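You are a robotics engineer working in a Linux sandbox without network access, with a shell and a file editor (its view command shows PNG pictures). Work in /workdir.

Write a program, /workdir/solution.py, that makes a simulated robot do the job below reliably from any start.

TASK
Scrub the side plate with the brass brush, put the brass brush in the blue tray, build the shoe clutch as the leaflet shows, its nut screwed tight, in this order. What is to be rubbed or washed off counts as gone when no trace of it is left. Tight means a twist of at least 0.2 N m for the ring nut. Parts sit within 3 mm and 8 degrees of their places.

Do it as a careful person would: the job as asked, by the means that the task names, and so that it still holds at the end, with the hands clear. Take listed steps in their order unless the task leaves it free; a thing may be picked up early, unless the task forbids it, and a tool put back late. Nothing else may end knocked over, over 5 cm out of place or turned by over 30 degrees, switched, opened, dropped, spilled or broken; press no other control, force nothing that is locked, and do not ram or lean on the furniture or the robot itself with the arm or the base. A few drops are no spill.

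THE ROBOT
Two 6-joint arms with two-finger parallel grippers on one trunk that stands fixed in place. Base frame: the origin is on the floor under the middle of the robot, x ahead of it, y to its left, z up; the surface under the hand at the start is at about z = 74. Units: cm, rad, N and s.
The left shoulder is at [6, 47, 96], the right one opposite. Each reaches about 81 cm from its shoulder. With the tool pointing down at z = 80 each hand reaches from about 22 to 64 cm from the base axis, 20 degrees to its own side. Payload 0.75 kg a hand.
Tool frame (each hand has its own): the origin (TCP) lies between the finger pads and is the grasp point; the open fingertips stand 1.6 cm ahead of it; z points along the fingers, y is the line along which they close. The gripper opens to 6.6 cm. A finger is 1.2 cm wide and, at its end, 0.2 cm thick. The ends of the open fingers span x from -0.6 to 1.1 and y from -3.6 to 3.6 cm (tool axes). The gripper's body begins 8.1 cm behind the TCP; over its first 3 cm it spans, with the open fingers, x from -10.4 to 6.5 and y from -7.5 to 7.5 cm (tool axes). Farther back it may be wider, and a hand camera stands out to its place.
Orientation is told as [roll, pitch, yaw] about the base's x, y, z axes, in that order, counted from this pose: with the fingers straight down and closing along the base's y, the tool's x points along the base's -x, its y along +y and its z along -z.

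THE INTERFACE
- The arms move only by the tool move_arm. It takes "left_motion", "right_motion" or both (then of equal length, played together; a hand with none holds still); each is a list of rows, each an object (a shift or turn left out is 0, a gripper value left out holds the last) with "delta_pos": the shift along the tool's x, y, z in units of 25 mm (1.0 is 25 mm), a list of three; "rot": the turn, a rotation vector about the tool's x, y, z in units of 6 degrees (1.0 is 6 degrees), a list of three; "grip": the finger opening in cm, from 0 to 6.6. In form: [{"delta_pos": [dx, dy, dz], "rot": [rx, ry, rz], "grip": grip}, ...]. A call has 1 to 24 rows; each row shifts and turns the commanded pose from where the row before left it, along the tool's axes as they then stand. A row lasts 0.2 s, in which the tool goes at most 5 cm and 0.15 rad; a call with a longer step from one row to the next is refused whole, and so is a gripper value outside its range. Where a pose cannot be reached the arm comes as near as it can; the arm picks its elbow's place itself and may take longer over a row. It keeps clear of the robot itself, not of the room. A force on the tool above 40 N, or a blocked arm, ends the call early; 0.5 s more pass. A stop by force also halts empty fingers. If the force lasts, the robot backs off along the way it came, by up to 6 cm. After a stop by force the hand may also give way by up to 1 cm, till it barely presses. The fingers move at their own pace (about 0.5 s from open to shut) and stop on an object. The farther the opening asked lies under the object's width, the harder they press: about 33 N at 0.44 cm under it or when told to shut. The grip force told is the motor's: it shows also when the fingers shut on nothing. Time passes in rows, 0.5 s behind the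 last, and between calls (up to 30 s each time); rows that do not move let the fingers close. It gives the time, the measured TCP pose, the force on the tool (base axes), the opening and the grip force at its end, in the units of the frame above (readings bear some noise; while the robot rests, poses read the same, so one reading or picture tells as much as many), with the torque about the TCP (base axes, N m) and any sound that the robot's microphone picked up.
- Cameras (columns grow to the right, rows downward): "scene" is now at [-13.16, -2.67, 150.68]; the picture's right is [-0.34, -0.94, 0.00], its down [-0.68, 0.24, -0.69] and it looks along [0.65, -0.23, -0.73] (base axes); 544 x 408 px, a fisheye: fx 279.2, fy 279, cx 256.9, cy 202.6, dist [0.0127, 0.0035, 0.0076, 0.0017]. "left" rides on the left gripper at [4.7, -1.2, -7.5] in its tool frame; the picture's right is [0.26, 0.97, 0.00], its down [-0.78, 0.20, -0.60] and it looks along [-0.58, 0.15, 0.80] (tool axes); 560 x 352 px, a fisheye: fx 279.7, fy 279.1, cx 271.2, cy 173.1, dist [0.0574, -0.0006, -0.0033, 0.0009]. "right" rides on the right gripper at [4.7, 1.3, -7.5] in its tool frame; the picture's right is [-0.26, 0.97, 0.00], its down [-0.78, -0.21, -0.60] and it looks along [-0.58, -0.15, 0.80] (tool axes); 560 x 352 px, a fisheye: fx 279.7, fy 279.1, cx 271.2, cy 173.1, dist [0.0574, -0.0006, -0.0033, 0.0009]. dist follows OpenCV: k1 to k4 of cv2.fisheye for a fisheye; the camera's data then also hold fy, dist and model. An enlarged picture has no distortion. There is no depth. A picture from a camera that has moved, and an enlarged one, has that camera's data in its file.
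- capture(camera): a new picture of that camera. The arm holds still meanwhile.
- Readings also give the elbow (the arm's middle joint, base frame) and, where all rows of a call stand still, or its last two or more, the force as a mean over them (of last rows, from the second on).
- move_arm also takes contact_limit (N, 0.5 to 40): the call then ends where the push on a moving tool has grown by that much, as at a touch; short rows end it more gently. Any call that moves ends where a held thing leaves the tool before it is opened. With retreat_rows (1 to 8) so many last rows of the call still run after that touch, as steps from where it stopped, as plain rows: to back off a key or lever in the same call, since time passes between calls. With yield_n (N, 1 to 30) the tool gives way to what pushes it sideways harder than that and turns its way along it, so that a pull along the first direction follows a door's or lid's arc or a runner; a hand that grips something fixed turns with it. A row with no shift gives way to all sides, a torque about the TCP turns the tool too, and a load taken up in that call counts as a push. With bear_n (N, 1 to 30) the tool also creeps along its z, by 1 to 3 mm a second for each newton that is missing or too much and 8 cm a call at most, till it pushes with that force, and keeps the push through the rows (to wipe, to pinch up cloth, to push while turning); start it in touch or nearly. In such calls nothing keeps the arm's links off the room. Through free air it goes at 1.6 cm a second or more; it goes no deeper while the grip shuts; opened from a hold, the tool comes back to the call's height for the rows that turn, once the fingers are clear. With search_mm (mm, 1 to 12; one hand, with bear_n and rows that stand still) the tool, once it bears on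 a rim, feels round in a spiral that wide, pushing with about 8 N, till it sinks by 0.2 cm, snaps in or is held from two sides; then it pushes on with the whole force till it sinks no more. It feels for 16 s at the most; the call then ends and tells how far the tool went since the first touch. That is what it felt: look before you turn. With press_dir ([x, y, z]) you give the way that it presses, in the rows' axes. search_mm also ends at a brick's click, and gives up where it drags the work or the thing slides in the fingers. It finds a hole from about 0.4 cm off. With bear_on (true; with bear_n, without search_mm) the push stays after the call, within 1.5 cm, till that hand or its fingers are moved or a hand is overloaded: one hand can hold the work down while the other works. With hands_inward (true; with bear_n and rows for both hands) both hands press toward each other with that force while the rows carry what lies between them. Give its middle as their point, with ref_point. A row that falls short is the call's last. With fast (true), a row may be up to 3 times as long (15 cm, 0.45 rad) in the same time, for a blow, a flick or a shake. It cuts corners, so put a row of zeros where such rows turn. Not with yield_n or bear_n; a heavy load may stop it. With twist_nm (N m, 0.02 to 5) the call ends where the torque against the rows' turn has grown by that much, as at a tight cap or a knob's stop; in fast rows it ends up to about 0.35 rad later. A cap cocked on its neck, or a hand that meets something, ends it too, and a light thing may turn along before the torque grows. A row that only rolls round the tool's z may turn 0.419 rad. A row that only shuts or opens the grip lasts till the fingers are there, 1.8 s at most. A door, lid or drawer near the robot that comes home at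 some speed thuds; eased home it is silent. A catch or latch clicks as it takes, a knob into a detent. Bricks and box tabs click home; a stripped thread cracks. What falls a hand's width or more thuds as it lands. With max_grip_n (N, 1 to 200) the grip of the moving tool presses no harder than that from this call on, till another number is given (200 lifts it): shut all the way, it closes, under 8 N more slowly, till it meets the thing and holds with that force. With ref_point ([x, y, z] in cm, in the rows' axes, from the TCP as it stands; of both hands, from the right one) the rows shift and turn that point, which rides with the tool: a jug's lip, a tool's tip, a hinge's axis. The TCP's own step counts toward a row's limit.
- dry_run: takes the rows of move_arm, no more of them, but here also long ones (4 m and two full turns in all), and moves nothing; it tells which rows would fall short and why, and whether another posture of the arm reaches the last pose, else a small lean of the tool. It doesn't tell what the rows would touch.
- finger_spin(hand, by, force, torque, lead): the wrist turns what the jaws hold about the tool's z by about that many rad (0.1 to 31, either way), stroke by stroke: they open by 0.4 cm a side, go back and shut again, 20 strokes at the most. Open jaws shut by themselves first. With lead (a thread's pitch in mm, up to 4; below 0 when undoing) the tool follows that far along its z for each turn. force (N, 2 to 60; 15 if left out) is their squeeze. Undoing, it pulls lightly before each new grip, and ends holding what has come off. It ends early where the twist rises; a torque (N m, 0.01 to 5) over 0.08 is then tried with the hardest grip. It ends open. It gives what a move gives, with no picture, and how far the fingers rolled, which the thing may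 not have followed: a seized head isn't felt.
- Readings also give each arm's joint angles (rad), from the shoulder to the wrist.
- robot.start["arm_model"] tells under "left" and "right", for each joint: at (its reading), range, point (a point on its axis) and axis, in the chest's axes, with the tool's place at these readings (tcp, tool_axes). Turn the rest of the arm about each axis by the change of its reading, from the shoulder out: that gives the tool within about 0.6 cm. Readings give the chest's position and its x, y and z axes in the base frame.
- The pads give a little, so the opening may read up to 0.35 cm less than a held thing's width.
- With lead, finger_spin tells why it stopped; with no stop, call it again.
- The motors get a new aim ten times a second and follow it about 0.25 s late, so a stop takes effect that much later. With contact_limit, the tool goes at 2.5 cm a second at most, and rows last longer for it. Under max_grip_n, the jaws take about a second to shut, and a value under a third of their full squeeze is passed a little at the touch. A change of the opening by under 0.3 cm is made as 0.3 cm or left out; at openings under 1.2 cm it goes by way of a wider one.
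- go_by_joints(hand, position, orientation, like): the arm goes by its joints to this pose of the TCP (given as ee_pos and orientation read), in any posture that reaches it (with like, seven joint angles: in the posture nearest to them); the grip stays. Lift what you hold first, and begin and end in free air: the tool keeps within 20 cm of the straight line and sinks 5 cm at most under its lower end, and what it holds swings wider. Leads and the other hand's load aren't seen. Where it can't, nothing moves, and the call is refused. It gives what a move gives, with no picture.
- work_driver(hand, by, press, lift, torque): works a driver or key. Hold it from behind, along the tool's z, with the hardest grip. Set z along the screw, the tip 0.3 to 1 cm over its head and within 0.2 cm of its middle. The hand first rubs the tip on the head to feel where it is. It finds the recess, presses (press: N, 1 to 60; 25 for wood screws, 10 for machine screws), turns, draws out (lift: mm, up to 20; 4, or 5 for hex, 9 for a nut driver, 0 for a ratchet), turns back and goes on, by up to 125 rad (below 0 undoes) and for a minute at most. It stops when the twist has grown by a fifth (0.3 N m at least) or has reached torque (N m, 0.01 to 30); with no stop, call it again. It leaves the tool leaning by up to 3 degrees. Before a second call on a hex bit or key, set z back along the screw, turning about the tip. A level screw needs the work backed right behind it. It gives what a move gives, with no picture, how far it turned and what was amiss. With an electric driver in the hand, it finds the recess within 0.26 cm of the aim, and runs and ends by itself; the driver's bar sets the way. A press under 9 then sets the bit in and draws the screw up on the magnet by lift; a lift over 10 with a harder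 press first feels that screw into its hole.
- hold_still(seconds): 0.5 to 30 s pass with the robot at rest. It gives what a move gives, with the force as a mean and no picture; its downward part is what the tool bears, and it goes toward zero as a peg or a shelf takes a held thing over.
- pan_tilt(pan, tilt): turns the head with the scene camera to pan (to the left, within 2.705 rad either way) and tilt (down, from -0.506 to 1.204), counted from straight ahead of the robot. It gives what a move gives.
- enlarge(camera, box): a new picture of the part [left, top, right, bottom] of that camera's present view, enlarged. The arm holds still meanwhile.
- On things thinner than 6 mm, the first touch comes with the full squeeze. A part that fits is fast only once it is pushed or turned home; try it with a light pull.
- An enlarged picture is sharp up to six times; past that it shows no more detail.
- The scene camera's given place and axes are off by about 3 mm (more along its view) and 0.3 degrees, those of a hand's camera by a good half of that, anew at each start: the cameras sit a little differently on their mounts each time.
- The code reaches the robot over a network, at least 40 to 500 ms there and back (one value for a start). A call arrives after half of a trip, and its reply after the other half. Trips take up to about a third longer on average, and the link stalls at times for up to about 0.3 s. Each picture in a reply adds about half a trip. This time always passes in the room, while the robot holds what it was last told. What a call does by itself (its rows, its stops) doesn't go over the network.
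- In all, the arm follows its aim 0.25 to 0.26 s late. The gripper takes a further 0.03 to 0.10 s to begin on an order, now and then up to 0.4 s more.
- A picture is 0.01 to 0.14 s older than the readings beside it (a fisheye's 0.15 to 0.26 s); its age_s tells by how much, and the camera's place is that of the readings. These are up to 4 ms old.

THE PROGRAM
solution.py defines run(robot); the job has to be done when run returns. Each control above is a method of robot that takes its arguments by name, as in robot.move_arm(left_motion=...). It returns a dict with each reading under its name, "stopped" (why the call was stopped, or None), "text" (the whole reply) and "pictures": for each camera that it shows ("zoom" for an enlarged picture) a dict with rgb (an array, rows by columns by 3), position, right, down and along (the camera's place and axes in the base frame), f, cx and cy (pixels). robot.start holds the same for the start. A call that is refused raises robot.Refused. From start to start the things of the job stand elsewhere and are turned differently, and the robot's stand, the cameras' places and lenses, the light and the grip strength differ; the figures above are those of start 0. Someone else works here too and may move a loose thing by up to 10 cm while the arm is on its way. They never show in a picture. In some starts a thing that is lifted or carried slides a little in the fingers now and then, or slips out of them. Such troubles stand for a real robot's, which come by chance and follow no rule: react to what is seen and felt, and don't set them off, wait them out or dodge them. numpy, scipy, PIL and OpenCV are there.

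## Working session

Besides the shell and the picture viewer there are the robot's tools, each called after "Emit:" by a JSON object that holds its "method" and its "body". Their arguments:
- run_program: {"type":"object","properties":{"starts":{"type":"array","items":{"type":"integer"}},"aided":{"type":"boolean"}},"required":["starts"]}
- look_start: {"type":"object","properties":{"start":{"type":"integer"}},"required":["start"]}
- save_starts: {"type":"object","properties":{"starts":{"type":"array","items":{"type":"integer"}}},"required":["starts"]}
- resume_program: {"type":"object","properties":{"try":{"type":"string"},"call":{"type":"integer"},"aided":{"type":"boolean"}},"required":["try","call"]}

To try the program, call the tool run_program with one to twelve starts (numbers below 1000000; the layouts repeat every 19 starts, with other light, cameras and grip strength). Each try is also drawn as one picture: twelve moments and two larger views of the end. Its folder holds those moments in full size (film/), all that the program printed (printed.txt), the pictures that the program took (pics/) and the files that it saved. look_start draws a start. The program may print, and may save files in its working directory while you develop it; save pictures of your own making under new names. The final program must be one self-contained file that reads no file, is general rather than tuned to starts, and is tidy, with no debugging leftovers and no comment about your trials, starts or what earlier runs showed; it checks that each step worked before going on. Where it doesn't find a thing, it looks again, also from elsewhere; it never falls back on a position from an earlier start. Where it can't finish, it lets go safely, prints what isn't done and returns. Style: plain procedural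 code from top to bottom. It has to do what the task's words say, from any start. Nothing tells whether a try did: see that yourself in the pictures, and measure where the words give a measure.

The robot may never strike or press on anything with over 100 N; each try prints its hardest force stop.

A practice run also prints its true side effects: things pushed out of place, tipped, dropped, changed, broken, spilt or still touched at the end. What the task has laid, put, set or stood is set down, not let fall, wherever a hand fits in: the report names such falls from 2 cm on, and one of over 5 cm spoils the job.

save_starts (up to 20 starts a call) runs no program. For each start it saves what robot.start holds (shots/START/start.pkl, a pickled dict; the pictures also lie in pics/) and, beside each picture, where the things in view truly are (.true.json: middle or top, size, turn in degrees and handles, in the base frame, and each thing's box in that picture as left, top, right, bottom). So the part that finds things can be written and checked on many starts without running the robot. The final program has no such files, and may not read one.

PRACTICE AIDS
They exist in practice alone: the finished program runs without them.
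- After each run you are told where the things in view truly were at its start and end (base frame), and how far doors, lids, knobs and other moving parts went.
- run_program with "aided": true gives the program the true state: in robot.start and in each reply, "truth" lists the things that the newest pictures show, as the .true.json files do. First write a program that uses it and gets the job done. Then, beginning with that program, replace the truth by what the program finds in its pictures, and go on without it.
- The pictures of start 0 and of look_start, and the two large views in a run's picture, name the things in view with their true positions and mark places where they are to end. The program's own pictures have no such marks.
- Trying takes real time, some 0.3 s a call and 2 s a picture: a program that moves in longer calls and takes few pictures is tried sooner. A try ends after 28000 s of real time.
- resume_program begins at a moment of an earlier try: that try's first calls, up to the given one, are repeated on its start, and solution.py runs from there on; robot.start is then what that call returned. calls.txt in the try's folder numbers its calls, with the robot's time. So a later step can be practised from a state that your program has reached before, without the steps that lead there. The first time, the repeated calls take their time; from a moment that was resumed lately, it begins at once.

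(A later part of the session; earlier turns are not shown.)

```bash
cd /workdir; cat src/e_survey.py
```

```text
# ---------------------------------------------------------------- surveying the bench
# A view is a camera that stands still: a function that enlarges a place, and the pictures taken so far.

SHOES = ("shoe 1", "shoe 2", "shoe 3")
LOOSE = {"brush": BRUSH, **dict.fromkeys(SHOES, SHOE), "plate": PLATE, "drum": DRUM, "nut": NUT}
UPRIGHT, OVERTURNED = np.eye(3), rot_x(np.pi)
WAYS_TO_LIE = {
    "shoe": [UPRIGHT, OVERTURNED, rot_x(np.pi / 2) @ rot_z(rad(52)), rot_x(-np.pi / 2) @ rot_z(rad(52))],
    "nut": [UPRIGHT, rot_x(np.pi / 2)],
    "drum": [UPRIGHT, OVERTURNED],
    "plate": [UPRIGHT],
    "brush": [UPRIGHT, rot_x(np.pi / 2), rot_x(-np.pi / 2), OVERTURNED],
}
PLATE_SEAT, DRUM_SEAT, THREAD_TOP = DISC_TOP + SHOE_HEIGHT, 3.4, 9.2
NUT_SEAT = DRUM_SEAT + DRUM_HEIGHT
head = {}
last_seen = {}


def pose_of(name):
    return world[name][1]


def middle_of(name):
    return apply(pose_of(name), world[name][0]["middle"])


def missing(names):
    return [name for name in names if name not in world and name not in built]


def things_near(point, radius, but=()):
    return [(thing, pose) for name, (thing, pose) in world.items()
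            if name not in but and norm(apply(pose, thing["middle"]) - point) < radius + thing["radius"]]


def gap_to(things, points):
    gaps = [clearance(thing, apply(inverse(pose), points)) for thing, pose in things]
    return np.min(gaps, 0) if gaps else np.full(points.shape[:-1], np.inf)


def posed_at(thing, point, axes):
    return frame(point - axes @ thing["middle"], axes)


def on_holder(z, degrees=0.0):
    return pose_of("holder") @ frame(z * UP, rot_z(rad(degrees)))


def seats_for(name):
    """Where a part may go now; nowhere before its turn."""
    if name in SHOES:
        taken = [yaw_of(seat) for _, seat in built.values()]
        return [on_holder(DISC_TOP, a) for a in (0, 120, 240) if all(abs(wrap(rad(a) - b)) > 1 for b in taken)]
    turn_and_height = {"plate": (3, PLATE_SEAT), "drum": (4, DRUM_SEAT), "nut": (5, THREAD_TOP)}.get(name)
    return [on_holder(turn_and_height[1])] if turn_and_height and turn_and_height[0] == len(built) else []


def assembly_shape():
    """The holder with the parts that are built onto it, as one shape."""
    edges, rings, rods = [HOLDER["edges"]], HOLDER["rings"][:2], list(HOLDER["rods"])
    for part, seat in built.values():
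        angle, z = np.degrees(yaw_of(seat)), seat[2, 3]
        edges.append(np.c_[apply(seat, part["edges"][:, :3]), part["edges"][:, 3:] @ seat[:3, :3].T])
        (rods if part["rods"] else rings).extend(tuple(np.add(ring, (0, 0, 0, 0, angle, angle, z, z))) for ring in part["rings"])
    return shape("holder", edges, HOLDER["middle"], HOLDER["radius"], rings, HOLDER["boxes"], rods)


def count_as_built(name, seat):
    world.pop(name, None)
    built[name] = (LOOSE[name], inverse(pose_of("holder")) @ seat)
    world["holder"] = (assembly_shape(), pose_of("holder"))


def count_as_loose(name):
    part, seat = built.pop(name)
    world.update({"holder": (assembly_shape(), pose_of("holder")), name: (part, pose_of("holder") @ seat)})


def brought_to_rest(thing, pose, direction, supports):
    """Slide a pose along a direction, from well before it, till it touches one of the supports."""
    slides = np.arange(-5, 5, 0.05)
    gaps = gap_to(supports, apply(pose, thing["skin"]) + slides[:, None, None] * direction).min(1)
    return shifted(pose, slides[np.argmax(gaps < 0.02)] * direction) if gaps[0] > 0.02 > gaps.min() else pose


def tints(picture):
    """How much redder and how much bluer than green each pixel is."""
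    logs = np.log(cv2.GaussianBlur(picture["rgb"].astype(np.float32), (0, 0), 0.7) + 6)
    return logs[..., 0] - logs[..., 1], logs[..., 2] - logs[..., 1]


def colour_masks(picture):
    red, blue = tints(picture)
    wood = (np.abs(red - 0.18) < 0.12) & (np.abs(blue + 0.28) < 0.11)
    bright = picture["rgb"][..., 0] > 100
    if wood.sum() > 1000:
        red, blue = red - np.median(red[wood]) + 0.18, blue - np.median(blue[wood]) - 0.28
        bright = picture["rgb"][..., 0] > 0.8 * np.median(picture["rgb"][wood, 0])
    grey = (red > -0.07) & (red < 0.12) & (np.abs(blue - 0.07) < 0.115)
    return dict(wood=wood, green=(red < -0.08) & (blue < 0), red=(red > 0.5) & (blue > -0.25), grey=grey,
                blue=(red < -0.35) & (blue > 0.45), orange=(red > 0.45) & (blue < -0.25) & bright,
                plate=grey | ((red > -0.07) & (red < 0.25) & (np.abs(blue + 0.02) < 0.15)))


def bench_mask(picture, back=19.5):
    """The pixels that show the board and the table around it, so far back, without the basket."""
    pixels = np.dstack(np.meshgrid(*map(np.arange, picture["rgb"].shape[1::-1])))
    x, y, _ = np.moveaxis(apply(inverse(pose_of("board")), on_plane(picture, pixels, BOARD_Z + 1)), -1, 0)
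    return (x > -25) & (x < back) & (y > -48) & (y < 44) & ((y < 27.5) | (x < 0)) & (picture.get("mask", 0) == 0)


def patches(picture, mask, z, least):
    """The patches of a mask that cover at least so many cm2 at height z, largest first: (area, points, core)."""
    mask = cv2.morphologyEx(mask.astype(np.uint8), cv2.MORPH_OPEN, np.ones((3, 3)))
    (count, labels), depth, found = cv2.connectedComponents(mask), cv2.distanceTransform(mask, cv2.DIST_L2, 5), []
    for label in range(1, count):
        pixels = np.argwhere(labels == label)[:, ::-1]
        corners = on_plane(picture, pixels.mean(0) + [[0, 0], [1, 0], [0, 1]], z)
        area = len(pixels) * norm(np.cross(corners[1] - corners[0], corners[2] - corners[0]))
        if area >= least:
            points = on_plane(picture, pixels, z)
            found.append((area, points, points[depth[labels == label].argmax()]))
    return sorted(found, key=lambda patch: -patch[0])


def main_patch(picture, mask, z, least):
    """The points of the largest patch and of those near it, or None."""
    found = [points for _, points, _ in patches(picture, mask, z, least)]
    return np.vstack([points for points in found if norm(points.mean(0) - found[0].mean(0)) < 14]) if found else None


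def outline_of(points):
    """The middle of the least rectangle around points, and the direction of its long side."""
    (x, y), (length, width), degrees = cv2.minAreaRect(points[:, :2].astype(np.float32))
    return np.array([x, y, points[0, 2]]), rad(degrees + 90 * (width > length))


def paint_out(mask, picture, thing, pose):
    hull = cv2.convexHull(np.round(project(picture, apply(pose, thing["skin"]))).astype(np.int32))
    painted = cv2.fillConvexPoly(np.zeros(mask.shape, np.uint8), hull, 1)
    return mask & (cv2.dilate(painted, np.ones((5, 5))) == 0)


def is_plausible(picture, thing, pose):
    """Whether a fit lies on the bench, is no shoe that is known, and holds more in its outline than bare bench."""
    masks, middle = colour_masks(picture), apply(pose, thing["middle"])
    bare, outline = masks["wood"] | masks["green"], ~paint_out(np.ones_like(masks["wood"]), picture, thing, pose)
    return bare[outline].mean() < 0.7 and gap_to(things_near(middle, 0) if thing is SHOE else [world["surroundings"]], middle) > 0.2


def head_view(robot):
    return (lambda point, radius: zoom(robot, "scene", head["lens"], point, radius)), []


def close_up(view, point, radius):
    """An enlarged picture of a place; an earlier one of this view serves if it shows it."""
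    enlarge, pictures = view
    for picture in pictures:
        pixel, margin = project(picture, point), radius * picture["f"] / norm(point - picture["position"])
        if (pixel > margin).all() and (pixel < np.array(picture["rgb"].shape[1::-1]) - margin).all():
            return picture
    pictures.append(enlarge(point, radius))
    return pictures[-1]


def fit_standing(picture, thing, point, yaws, z):
    guesses = [frame([point[0], point[1], z], rot_z(yaw)) for yaw in yaws]
    pose, quality = fit(picture, thing, guesses, 2.5, (), (1, 1, 1, 0.01, 0.01, 0.15))
    middle = on_plane(picture, project(picture, apply(pose, thing["middle"])), z + thing["middle"][2])
    return posed_at(thing, middle, rot_z(yaw_of(pose))), quality


def lying_poses(thing, point):
    """Groups of poses in which a loose thing may lie at a point, the likeliest first."""
    tips = [turn(polar(rad(24 if thing is not PLATE else 11), azimuth)) for azimuth in range(0, 360, 60)]
    ways = WAYS_TO_LIE[thing["name"]]
    for some_ways, some_tips in itertools.product((ways[:1], ways[1:]), ([UPRIGHT], tips)):
        yield [posed_at(thing, point, tip @ rot_z(rad(yaw)) @ way) for way in some_ways for tip in some_tips
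               for yaw in range(0, 120 if thing is PLATE else 360, 360 if thing["period"] == 0 and abs(way[2, 2]) > 0.5 else 15)]


def brush_poses(picture, points):
    """Poses that put the ends of the brush on the ends of its patch."""
    centre, yaw = outline_of(points)
    reach = (points - centre) @ polar(1, np.degrees(yaw))
    ends = project(picture, [points[reach < reach.min() + 0.6].mean(0), points[reach > reach.max() - 0.6].mean(0)])
    poses = []
    for rise, (tail, tip) in itertools.product(np.arange(-3.2, 3.3, 0.8), (ends, ends[::-1])):
        tail, tip = on_plane(picture, tail, centre[2] - rise), on_plane(picture, tip, centre[2] + rise)
        axes = rot_z(np.arctan2(*(tip - tail)[1::-1])) @ rot_y(-np.arcsin(unit(tip - tail)[2]))
        misfit = abs(norm(tip - tail) - 16.6) + 0.1 * abs(rise)
        poses += [(misfit, frame((tail + tip) / 2 - 1.7 * (axes @ way)[:, 2], axes @ way)) for way in WAYS_TO_LIE["brush"]]
    return [[pose for _, pose in sorted(poses, key=lambda found: found[0])[:40]]]


def fit_lying(picture, thing, groups, reach, keep):
    """Fit a loose thing from groups of guesses till one fits well, and let it rest on what is under it."""
    best, near = (None, 0.0), []
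    for guesses in groups:
        if guesses and best[1] < 0.72:
            near = things_near(apply(guesses[0], thing["middle"]), thing["radius"] + 3, but=["surroundings", "board"])
            best = max(best, fit(picture, thing, guesses, reach, near, (1.0, 0.3), keep), key=lambda found: found[1])
    if best[0] is None:
        return best
    sight = unit(apply(best[0], thing["middle"]) - picture["position"])
    supports = [(dict(support, rings=[ring for ring in support["rings"] if ring[3] > 1]), pose) for support, pose in near]
    pose = brought_to_rest(thing, best[0], sight, supports + [world["board"]])
    return refine(picture, thing, pose, near, (4, 3, 2, 2), (0.15, 0.3))


def find_fixtures(view, overview):
    """Find the board, the holder and the tray."""
    masks = colour_masks(overview)
    if "board" not in world:
        grid = np.dstack(np.meshgrid(np.arange(10, 90, 0.5), np.arange(-50, 60, 0.5), [BOARD_Z], indexing="ij"))
        wood = sample(masks["wood"] - np.float32(2) * masks["green"], project(overview, grid))
        cover = cv2.boxFilter(wood, -1, (104, 64), borderType=cv2.BORDER_CONSTANT)
        pose, quality = fit_standing(overview, BOARD, grid[cover > cover.max() - 0.003].mean(0), [0], BOARD_Z)
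        if quality < 0.4:
            raise Failed("the board is not clear to see")
        world.update(board=(BOARD, pose), surroundings=(SURROUNDINGS, pose))
    for name, thing, colour in (("holder", assembly_shape(), "red"), ("tray", TRAY, "blue")):
        points = main_patch(overview, masks[colour] & bench_mask(overview), BOARD_Z + 1.3, 12)
        if points is None:
            raise Failed(f"the {name} is not in sight")
        point, yaw = outline_of(points)
        yaws = [yaw] if thing is TRAY else yaw + np.pi / 2 * np.arange(4)
        if name in world:
            yaws = [min(yaws, key=lambda a: abs(wrap(a - yaw_of(pose_of(name)))))]
        picture = close_up(view, point + 2 * UP, 11)
        pose, quality = fit_standing(picture, thing, point, yaws, BOARD_Z)
        if name in world:
            again = fit_standing(picture, thing, pose_of(name)[:3, 3], [yaw_of(pose_of(name))], BOARD_Z)
            pose, quality = max(again, (pose, quality), key=lambda found: found[1])
        if quality < 0.3:
            raise Failed(f"the {name} is not clear to see")
        world[name] = (thing, pose)


def spun(thing, pose):
    """A pose; for the plate, whose turn only its small holes show, all its turns."""
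    return [pose @ frame(axes=rot_z(rad(yaw))) for yaw in (range(-60, 60, 15) if thing is PLATE else [0])]


def find_on_holder(view, name):
    """Look for a part in its seat, where it counts as built, or stuck on its way there."""
    thing, picture = LOOSE[name], close_up(view, middle_of("holder"), 9)
    rises = np.arange(-1.2 if thing is NUT else 0, 1.3 if thing is NUT else 5, 0.05)
    for seat in seats_for(name):
        guesses = [raised_by(pose, rise) for rise in rises[::6] for pose in spun(thing, seat)]
        pose, quality = fit(picture, thing, guesses, 0.3, [world["holder"]], (0.3, 0.05), 5)
        track = project(picture, apply(seat, thing["middle"]) + rises[:, None] * UP)
        off = norm(track - project(picture, apply(pose, thing["middle"])), axis=1) * norm(seat[:3, 3] - picture["position"]) / picture["f"]
        rise = rises[off.argmin()]
        if quality > 0.55 and off.min() < 0.25:
            if rise < (0.45 if thing is NUT else 0.25) and norm(turn_vector(inverse(seat) @ pose)) < rad(8):
                count_as_built(name, raised_by(seat, min(rise, 0)))
            else:
                world[name] = (thing, posed_at(thing, apply(seat, thing["middle"]) + rise * UP, pose[:3, :3]))
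            return


def find_again(view, name):
    """Look for a thing where it was last known to be."""
    thing, pose = LOOSE[name], last_seen[name]
    if norm((pose - pose_of("holder"))[:2, 3]) < 6:
        find_on_holder(view, name)
    if missing([name]):
        pose, quality = fit_lying(close_up(view, apply(pose, thing["middle"]), thing["radius"] + 2), thing, [spun(thing, pose)], 1.0, 3)
        if quality > 0.62:
            world[name] = (thing, pose)


def find_at(view, names, seeds):
    """Look for things of one shape at these points."""
    thing, fits = LOOSE[names[0]], []
    for seed in seeds:
        if sum(quality > 0.72 for _, quality in fits) < len(names):
            picture = close_up(view, seed, thing["radius"] + 2)
            pose, quality = fit_lying(picture, thing, lying_poses(thing, seed), 2.0, 5)
            if quality > 0.55 and is_plausible(picture, thing, pose):
                same = [k for k, (found, _) in enumerate(fits) if norm(apply(pose - found, thing["middle"])) < 1.5]
                fits.append(max([(pose, quality)] + [fits.pop(k) for k in same[::-1]], key=lambda found: found[1]))
    for name, (pose, _) in zip(names, sorted(fits, key=lambda found: -found[1])):
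        world[name] = (thing, pose)


def find_by_patches(view, overview, mask, names, area):
    """Look for things of one shape, each covering about that area, in the patches of a mask."""
    for thing, pose in things_near(O, np.inf, but=["board", "surroundings", "tray"]):
        mask = paint_out(mask, overview, thing, pose)
    found, seeds = patches(overview, mask, BOARD_Z + LOOSE[names[0]]["middle"][2] - 0.2, 0.3 * area), []
    for size, points, core in sorted(found, key=lambda patch: abs(np.log(patch[0] / area)))[:6]:
        count, criteria = int(np.clip(round(size / area), 1, 5)), (cv2.TERM_CRITERIA_MAX_ITER, 10, 0)
        centres = cv2.kmeans(points.astype(np.float32), count, None, criteria, 2, cv2.KMEANS_PP_CENTERS)[2].astype(float)
        seeds += list(centres) + [core] * bool(norm(centres - core, axis=1).min() > 1.5)
    find_at(view, names, seeds)


def find_loose(view, overview):
    """Look for all the things that are missing."""
    for name in missing(last_seen):
        find_again(view, name)
    if missing(["plate"]):
        stand = apply(pose_of("board"), PLATE_STAND)
        pose, quality = fit_standing(close_up(view, stand, 7), PLATE, stand, rad(np.arange(0, 120, 15)), stand[2])
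        if quality > 0.45 and norm(pose[:3, 3] - stand) < 0.8:
            world["plate"] = (PLATE, pose)
    masks = colour_masks(overview)
    points = main_patch(overview, masks["orange"] & bench_mask(overview), BOARD_Z + 1.6, 2)
    if missing(["brush"]) and points is not None:
        pose, quality = fit_lying(close_up(view, outline_of(points)[0], 11), BRUSH, brush_poses(overview, points), 0.6, 16)
        if quality > 0.4:
            world["brush"] = (BRUSH, pose)
    kinds = ((["drum"], "grey", 105), (["plate"], "plate", 60), (SHOES, "grey", 16), (["nut"], "grey", 7))
    for back, (names, colour, area) in itertools.product((16, 20), kinds):
        if missing(names):
            find_by_patches(view, overview, masks[colour] & bench_mask(overview, back), missing(names), area)


def survey(robot):
    """See from the head where everything is that is not held or built in. The arms must be parked."""
    for name in LOOSE:
        if name in world and not hand_with(name):
            last_seen[name] = world.pop(name)[1]
    view = head_view(robot)
    overview = view[0](np.array([44.0, 0.0, BOARD_Z]), 42)
    find_fixtures(view, overview)
    find_loose(view, overview)
```

```bash
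cd /workdir; cat src/f_plan.py
```

```text
# ---------------------------------------------------------------- choosing grasps and ways
# A grasp is the tool's pose in the thing's frame, the width between the pads, and a cost.

TIP = np.array([0.28, 0.0, 1.66])  # the middle between the fingertips, in the tool's frame
STAND_OFF = 4.5
BRISTLES = np.array([6.35, 0.0, 0.0])
chance = np.random.default_rng(0)


def finger_points(opening):
    """Points on the two fingers, in the tool's frame."""
    points = []
    for back in (0, 0.5, 1.1, 1.8, 2.5, 3.1, 3.7, 4.3, 4.9, 5.7, 6.6):
        xs = np.linspace(-0.205 - 0.36 * back, 0.757 + 0.21 * back, 3 + int(0.7 * back))
        points += [(x, opening / 2 + min(0.29 + 0.42 * back, 2.8), TIP[2] - back) for x in xs]
        points += [(x, opening / 2 + 0.02 + 0.096 * back, TIP[2] - back) for x in xs[[0, -1]]]
    return np.array([points, np.array(points) * [1, -1, 1]])


def body_points():
    """Points on the gripper's body, its camera and its camera bracket."""
    boxes = [((-3, 3, 4), (-7.5, 7.5, 8), (-11, -8.1, 2)), ((-10.4, -4.8, 4), (-2.6, 2.6, 3), (-13, -8.1, 2)),
             ((4.3, 6.5, 2), (-2.6, 2.6, 3), (-11, -8.1, 2)), ((3.6, 5.6, 2), (-2.4, 2.4, 3), (-6.9, -6.9, 1)),
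             ((-3.2, 2.6, 3), (-6.3, 6.3, 6), (-6.3, -6.3, 1)), ((-3.5, 3.5, 2), (-4, 4, 2), (-20, -14, 3))]
    return np.vstack([list(itertools.product(*(np.linspace(*span) for span in box))) for box in boxes])


BODY = body_points()
PAD_CORNERS = [(-1.5, 0, -2), (-0.205, 0, 1.66), (0.757, 0, 1.66), (1.51, 0, -2)]
PAD = np.vstack([line(a, b, 0.05)[:, :3] for a, b in zip(PAD_CORNERS, PAD_CORNERS[1:])])


def placed(poses, points):
    """The same points in each of a stack of poses."""
    return np.einsum("nij,kj->nki", poses[:, :3, :3], points) + poses[:, None, :3, 3]


def hand_gaps(tools, opening, things):
    """For each tool pose, the least gap between the things and the fingers, and the body."""
    fingers = gap_to(things, placed(tools, finger_points(opening).reshape(-1, 3))).min(1)
    return fingers, gap_to(things, placed(tools, BODY)).min(1)


def pinches(point, closing, width, pitches, cost=0.0):
    """Grasps from above with the pads on either side of a point, swung about the closing line by the pitches."""
    for pitch, flip in itertools.product(rad(pitches), (1, -1)):
        z = turn(pitch * closing) @ -UP
        axes = np.c_[np.cross(flip * closing, z), flip * closing, z]
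        tip = point + 0.6 * np.sin(pitch) * np.cross(UP, closing)
        yield frame(tip - axes @ TIP, axes), width, cost + 0.25 * np.sin(pitch) ** 2 + 0.1 * (axes[2, 0] > 0.1)


def wall_pinches(angle, inner, outer, top, depth, lean, cost=0.0):
    """Grasps across a curved wall, so deep below its top, with the hand leaning outward to clear the shaft.

    The inner pad bears on the wall with both its edges, so the wall centres itself on that chord."""
    outward, ahead = polar(1, angle), polar(1, angle + 90)
    for pose, _, total in pinches(O, outward, 0, SWINGS, cost):
        pad = apply(pose, PAD)
        rise = top - depth - pad[:, 2].min()
        span = pad[pad[:, 2] + rise < top] @ ahead
        chord = np.sqrt(inner ** 2 - np.ptp(span) ** 2 / 4)
        pose = shifted(pose, (chord + outer) / 2 * outward - (span.min() + span.max()) / 2 * ahead + rise * UP)
        yield turned_about(pose, polar(chord, angle, top), rad(lean) * ahead), round(outer - chord, 1), total


def when_turned(way, grasps):
    """Grasps that are told for a thing turned that way, in the thing's own frame."""
    return [(frame(axes=way.T) @ pose, width, cost) for pose, width, cost in grasps]


def grasp_table(groups, dip=0.0):
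    """With a dip, the fingertips go so much farther down before they shut, to bear on what the thing lies on."""
    poses, widths, costs = zip(*itertools.chain(*groups))
    return dict(pose=np.array(poses), width=np.array(widths), cost=np.array(costs), dip=np.full(len(costs), dip))


def some(grasps, which):
    return {key: values[which] for key, values in grasps.items()}


def both_ways(*pitches):
    return sorted({sign * pitch for pitch in pitches for sign in (1, -1)})


SWINGS = both_ways(0, 12, 24, 33, 40, 47, 54)
ALL_ROUND = SWINGS + both_ways(60, 120, 130, 140, 150, 165, 180)
ACROSS = polar(1, 90)
GRASPS = {
    "shoe": grasp_table(wall_pinches(a, 2.443, 4.895, SHOE_HEIGHT, 0.75, 5, abs(a - 38) / 150) for a in range(20, 66, 9)),
    "plate": grasp_table(wall_pinches(a, 1.87, 4.8, 0.2, 0.57, 13) for a in range(0, 360, 3) if a % 120 > 90),
    "drum": grasp_table(pinches(3.45 * UP, polar(1, a), 4.0, SWINGS) for a in range(0, 180, 10)),
    "nut": grasp_table(pinches(0.62 * UP, polar(1, a), 2.81, ALL_ROUND) for a in range(0, 180, 10)),
    "brush": grasp_table([pinches([-5.5, 0, 2.0], ACROSS, 1.6, SWINGS, 0.1), pinches([-2, 0, 2.0], ACROSS, 1.6, SWINGS),
                          pinches(BRISTLES + 1.15 * UP, ACROSS, 1.3, SWINGS, 0.25)]),
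}
SCRUBBING_GRASP = some(grasp_table([pinches(BRISTLES + 1.15 * UP, ACROSS, 1.3, [-5])]), [0])
FLAT_PLATE_GRASPS = grasp_table([wall_pinches(a, 1.87, 4.8, 0.2, 0.02, 0) for a in range(0, 360, 20)], 0.6)
GRASPS_WHEN_FALLEN = {
    "brush": grasp_table(when_turned(way, pinches(way @ [x, 0, 2.2] - 0.25 * UP, ACROSS, 1.7, SWINGS))
                         for way in WAYS_TO_LIE["brush"][1:] for x in (-5.5, -2)),
    "shoe": grasp_table([when_turned(OVERTURNED, wall_pinches(-a, 2.443, 4.895, 0, 0.7, 0)) for a in (15, 38, 65)]
                        + [when_turned(way, pinches(way @ polar(3.6, a, 0.75), ACROSS, 1.5, SWINGS))
                           for way in WAYS_TO_LIE["shoe"][2:] for a in (0, 12, 65, 78)]),
}


def opening_for(width):
    return min(OPEN, width + 1.5)


def reach_ease(hand, tools, rise):
    """1 where the arm has room to spare at these poses, above and behind them; below 0 where it has none."""
    rooms = [joint_room(hand, poses) for poses in (tools, raised_by(tools, rise), backed_off(tools, STAND_OFF))]
    return np.where(tools[..., 2, 2] < -0.45, np.minimum(np.min(rooms, 0) / 0.25, 1), -9)


def grasp_ease(hand, name, poses, grasps, rise=2.0, play=None):
    """As reach_ease, for grasps of a thing at these poses, counting also the room around the hand.

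    A pose of the tool that has been tried in vain counts for less."""
    tools = poses @ grasps["pose"]
    ease = reach_ease(hand, tools, rise)
    for width in np.unique(grasps["width"]):
        which = np.flatnonzero((ease > -0.3) & (grasps["width"] == width))
        if len(which):
            things = things_near(tools[which, :3, 3].mean(0), 20 + np.ptp(tools[which, :3, 3], axis=0).max(), but=[name])
            opening = opening_for(width) if play is None else width + play
            fingers, body = hand_gaps(tools[which], opening, things)
            behind = hand_gaps(backed_off(tools[which], 2.0), opening, things)[0]
            ease[which] = np.min([ease[which], (np.minimum(fingers, behind) - 0.03) / 0.22, (body - 0.3) / 1.2], 0)
    for tried in arms[hand]["tried"]:
        change = inverse(tried) @ tools
        ease[(ease > 0) & (norm(change[:, :3, 3], axis=1) < 2.5) & (np.trace(change, axis1=1, axis2=2) > 3.85)] *= 0.65
    return ease


def goal_options(name, goals, grasps, rise, hands):
    """For each hand, the ease of each grasp at the goal that suits it best, and that goal's number."""
    options = {}
    for hand in hands:
        eases = np.array([reach_ease(hand, goal @ grasps["pose"], rise) for goal in goals])
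        for k in range(len(goals)):
            worthwhile = (eases[k] > -0.3) & (eases[k] >= np.sort(eases, 0)[-min(3, len(goals))])
            eases[k, ~worthwhile] = -9
            eases[k, worthwhile] = grasp_ease(hand, name, goals[k], some(grasps, worthwhile), rise, 0.15)
        options[hand] = (eases.max(0), eases.argmax(0))
    return options


def free_spots(name):
    """Upright poses of a thing on the board or on the table to its left, well clear of the other things.

    The plate can be taken well only from its posts."""
    thing = world[name][0]
    if thing is PLATE:
        return np.array([pose_of("board") @ frame(PLATE_STAND, rot_z(rad(yaw))) for yaw in range(0, 360, 15)])
    lying = rot_y(rad(-5.5)) if thing is BRUSH else UPRIGHT
    lift = -apply(frame(axes=lying), thing["skin"] - thing["middle"])[:, 2].min()
    others = things_near(O, np.inf, but=[name, "board"]) + [(dict(BOARD, boxes=BOARD["boxes"][2:]), pose_of("board"))]
    found = []
    for low, high, z in (((-15, -25), (15, 25), 0.0), ((-21, 27.5), (1, 41), TABLE_Z - BOARD_Z)):
        spots = np.array([posed_at(thing, np.array([x, y, z + lift]), rot_z(rad(yaw)) @ lying)
                          for x in np.arange(low[0] + 2, high[0], 2.5) for y in np.arange(low[1] + 3, high[1], 2.5)
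                          for yaw in range(0, 360, 90 if thing["period"] == 0 else 15)])
        points = placed(spots, thing["skin"][::1 + len(thing["skin"]) // 40])
        inside = ((points[..., :2] > low) & (points[..., :2] < high)).all((1, 2))
        points[..., 2] = 1.2
        found += list(pose_of("board") @ spots[inside][gap_to(others, apply(pose_of("board"), points[inside])).min(1) > 1.8])
    return np.array(found)


def plan_move(name, goals, final_grasps, rise, hands=HANDS, detours=2):
    """The next move that brings a thing to one of the goals, by way of free spots if need be.

    Gives (merit, hand, grasp, pose to bring it to, whether that is a goal)."""
    finals = goal_options(name, goals, final_grasps, rise, hands)
    plans = [(-9, None, None, None, False)]
    for hand, (ease, goal) in finals.items():
        usable = np.flatnonzero(ease > -0.3)
        grasps = some(final_grasps, usable)
        both = np.minimum(ease[usable], grasp_ease(hand, name, pose_of(name), grasps))
        merits = np.where(both > 0, both + 0.45, 3 * both) - grasps["cost"]
        plans += [(merits[k], hand, some(grasps, k), goals[goal[usable[k]]], True) for k in np.argsort(-merits)[:1]]
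    if max(plan[0] for plan in plans) < (0.0 if name == "plate" else 0.95):
        plans += plans_by_spot(name, finals, final_grasps, detours)
    return max(plans, key=lambda plan: plan[0])


def plans_by_spot(name, finals, final_grasps, detours):
    """Moves that set a thing down where one of the final grasps can take it."""
    spots, grasps = free_spots(name), FLAT_PLATE_GRASPS if name == "plate" else GRASPS[world[name][0]["name"]]

    def best_few(hand, table, ease):
        return [(hand, table, k, ease[k]) for k in np.argsort(table["cost"] - ease)[:24] if ease[k] > -0.2]

    def best_at_spots(options):
        merits = np.array([np.minimum(ease, reach_ease(hand, spots @ table["pose"][k], 2.0)) - table["cost"][k]
                           for hand, table, k, ease in options])
        return merits.max(0), [options[k] for k in merits.argmax(0)]

    def merit_at(spot, hand, table, k, ease):
        return min(ease, grasp_ease(hand, name, spot, some(table, [k]))[0]) - table["cost"][k]

    firsts = [o for hand in HANDS for o in best_few(hand, grasps, grasp_ease(hand, name, pose_of(name), grasps))]
    seconds = [o for hand, (ease, _) in finals.items() for o in best_few(hand, final_grasps, ease)]
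    if not (firsts and seconds and len(spots)):
        return []
    (first_merit, first), (second_merit, second) = best_at_spots(firsts), best_at_spots(seconds)
    way = 0.002 * norm(spots[:, :3, 3] - pose_of(name)[:3, 3], axis=1)
    plans = []
    for s in np.argsort(way - np.minimum(first_merit, second_merit) - 0.2 * (first_merit + second_merit))[:60]:
        merits, (hand, table, k, _) = (merit_at(spots[s], *first[s]), merit_at(spots[s], *second[s])), first[s]
        plans.append((0.8 * min(merits) + 0.2 * max(merits) - way[s], hand, some(table, k), spots[s], False))
    if detours > 1 and max(plan[0] for plan in plans) < 0.3:
        good = [s for s in np.argsort(-second_merit)[:300:10] if merit_at(spots[s], *second[s]) > 0.4]
        if good:
            merit, hand, grasp, spot, _ = plan_move(name, spots[good], grasps, 2.0, HANDS, 1)
            plans.append((min(merit, 1) - 0.4, hand, grasp, spot, False))
    return plans


def plan_hand_over(name, goals, final_grasps, rise, hands):
    """How one hand can take a thing that has fallen over and hold it out for the other to take the right way.

    Gives (merit, (giver, its grasp, the pose to hold the thing in, the taker's grasp), the goal for that or None)."""
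    thing, plans = world[name][0], [(-9, None, None)]
    fallen, plain = GRASPS_WHEN_FALLEN[thing["name"]], GRASPS[thing["name"]]
    points = apply(pose_of("board"), chance.uniform([-14, -14, 9], [-3, 14, 18], (4000, 3)))
    poses = np.array([posed_at(thing, *pair) for pair in zip(points, Rotation.from_quat(chance.normal(size=(4000, 4))).as_matrix())])
    things, finals = things_near(O, np.inf, but=[name]), goal_options(name, goals, final_grasps, rise, hands)

    def holding_ease(hand, grasp):
        tools = poses @ grasp["pose"]
        room = np.minimum(joint_room(hand, tools), joint_room(hand, backed_off(tools, 6)))
        own_side = 0.25 - np.sign(SHOULDERS[hand][1]) * tools[:, 1, 2]
        return np.min([room / 0.3, own_side / 0.6, (0.4 - tools[:, 2, 2]) / 0.6, np.ones(len(tools))], 0)

    def best_few(table, merits, aims):
        return [(merits[k], some(table, k), aims[k]) for k in np.argsort(-merits)[:16] if merits[k] > -0.3]

    for giver, taker in (HANDS, HANDS[::-1]):
        takes = best_few(plain, 0.6 - plain["cost"], [None] * len(plain["cost"]))
        if taker in finals:
            takes += best_few(final_grasps, finals[taker][0] + 0.2 - final_grasps["cost"], np.array(goals)[finals[taker][1]])
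        eases = [holding_ease(taker, take) for _, take, _ in takes]
        for first, give, _ in best_few(fallen, grasp_ease(giver, name, pose_of(name), fallen) - fallen["cost"], fallen["cost"]):
            giving = holding_ease(giver, give) - 0.02 * (points[:, 2] - BOARD_Z)
            for (second, take, goal), ease in zip(takes, eases):
                tools = np.array([backed_off(take["pose"], distance) for distance in (0, 2, 5)])
                fingers, body = hand_gaps(tools, opening_for(take["width"]), [(hand_shape(give["width"] + 1), give["pose"])])
                apart = min(fingers.min() / 0.5, (body.min() - 0.8) / 1.5, 1)
                for s in np.argsort(-np.minimum(giving, ease))[:4 * int(apart > 0)]:
                    clear = min(gaps.min() for gaps in hand_gaps(poses[s] @ np.array([give["pose"], *tools]), 4, things)) / 3
                    merits = (first, second, apart, giving[s], ease[s], min(clear, 1))
                    plans.append((0.7 * min(merits) + 0.3 * np.mean(merits), (giver, give, poses[s], take), goal))
    return max(plans, key=lambda plan: plan[0])


def raised(hand, pose, z):
    """The pose lifted to height z, and drawn toward the shoulder as far as the arm needs."""
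    if z <= pose[2, 3]:
        return pose
    pose = raised_by(pose, z - pose[2, 3])
    for _ in range(20):
        if joints_for(hand, as_read(hand, pose))[2] < 0.75:
            pose = shifted(pose, polar(-0.5, np.degrees(bearing(hand, pose[:3, 3]))))
    return pose


def hand_points(hand, opening=None):
    """Points on the hand and on its load, in the tool's frame."""
    arm = arms[hand]
    load = [apply(arm["in_hand"], world[arm["holds"]][0]["skin"])] if arm["holds"] else []
    return np.vstack([BODY, *finger_points(opening or arm["width"]), *load])


def travel(robot, hand, goal, opening=None):
    """Go to a true pose by the lowest way that keeps the hand and its load clear of everything."""
    start, points = tool_pose(hand), hand_points(hand, opening)
    things, best = things_near(O, np.inf, but=[arms[hand]["holds"]]) + [hand_as_thing(other(hand))], (-np.inf, None)
    for back, z in itertools.product((0, 9), (0, 83, 87, 91, 95, 100)):
        ends = [backed_off(end, back) if joint_room(hand, backed_off(end, back)) > 0 else end for end in (start, goal)]
        corners = [start, *(raised(hand, end, z) for end in ends), goal]
        path = [pose for a, b in zip(corners, corners[1:]) if not np.allclose(a, b) for pose in by_joints(hand, a, b)] or [goal]
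        poses = np.array([start] + [between(a, b, share) for a, b in zip([start] + path, path) for share in (0.33, 0.67, 1)])
        gaps = gap_to(things, placed(poses, points)).min(1)
        wanted = np.minimum(*(gaps[end] + 0.25 * norm(poses[:, :3, 3] - poses[end, :3, 3], axis=1) for end in (0, -1)))
        spare = (gaps - np.minimum(wanted, 2.5)).min()
        best = max(best, (spare - 0.005 * z - 0.02 * back, path), key=lambda way: way[0])
        if spare > -0.3:
            break
    move(robot, hand, best[1], opening)


def is_parked(hand):
    return norm(tool_pose(hand)[:3, 3] - park_pose(hand)[:3, 3]) < 4


def park(robot, hand):
    if not is_parked(hand):
        travel(robot, hand, park_pose(hand))
```

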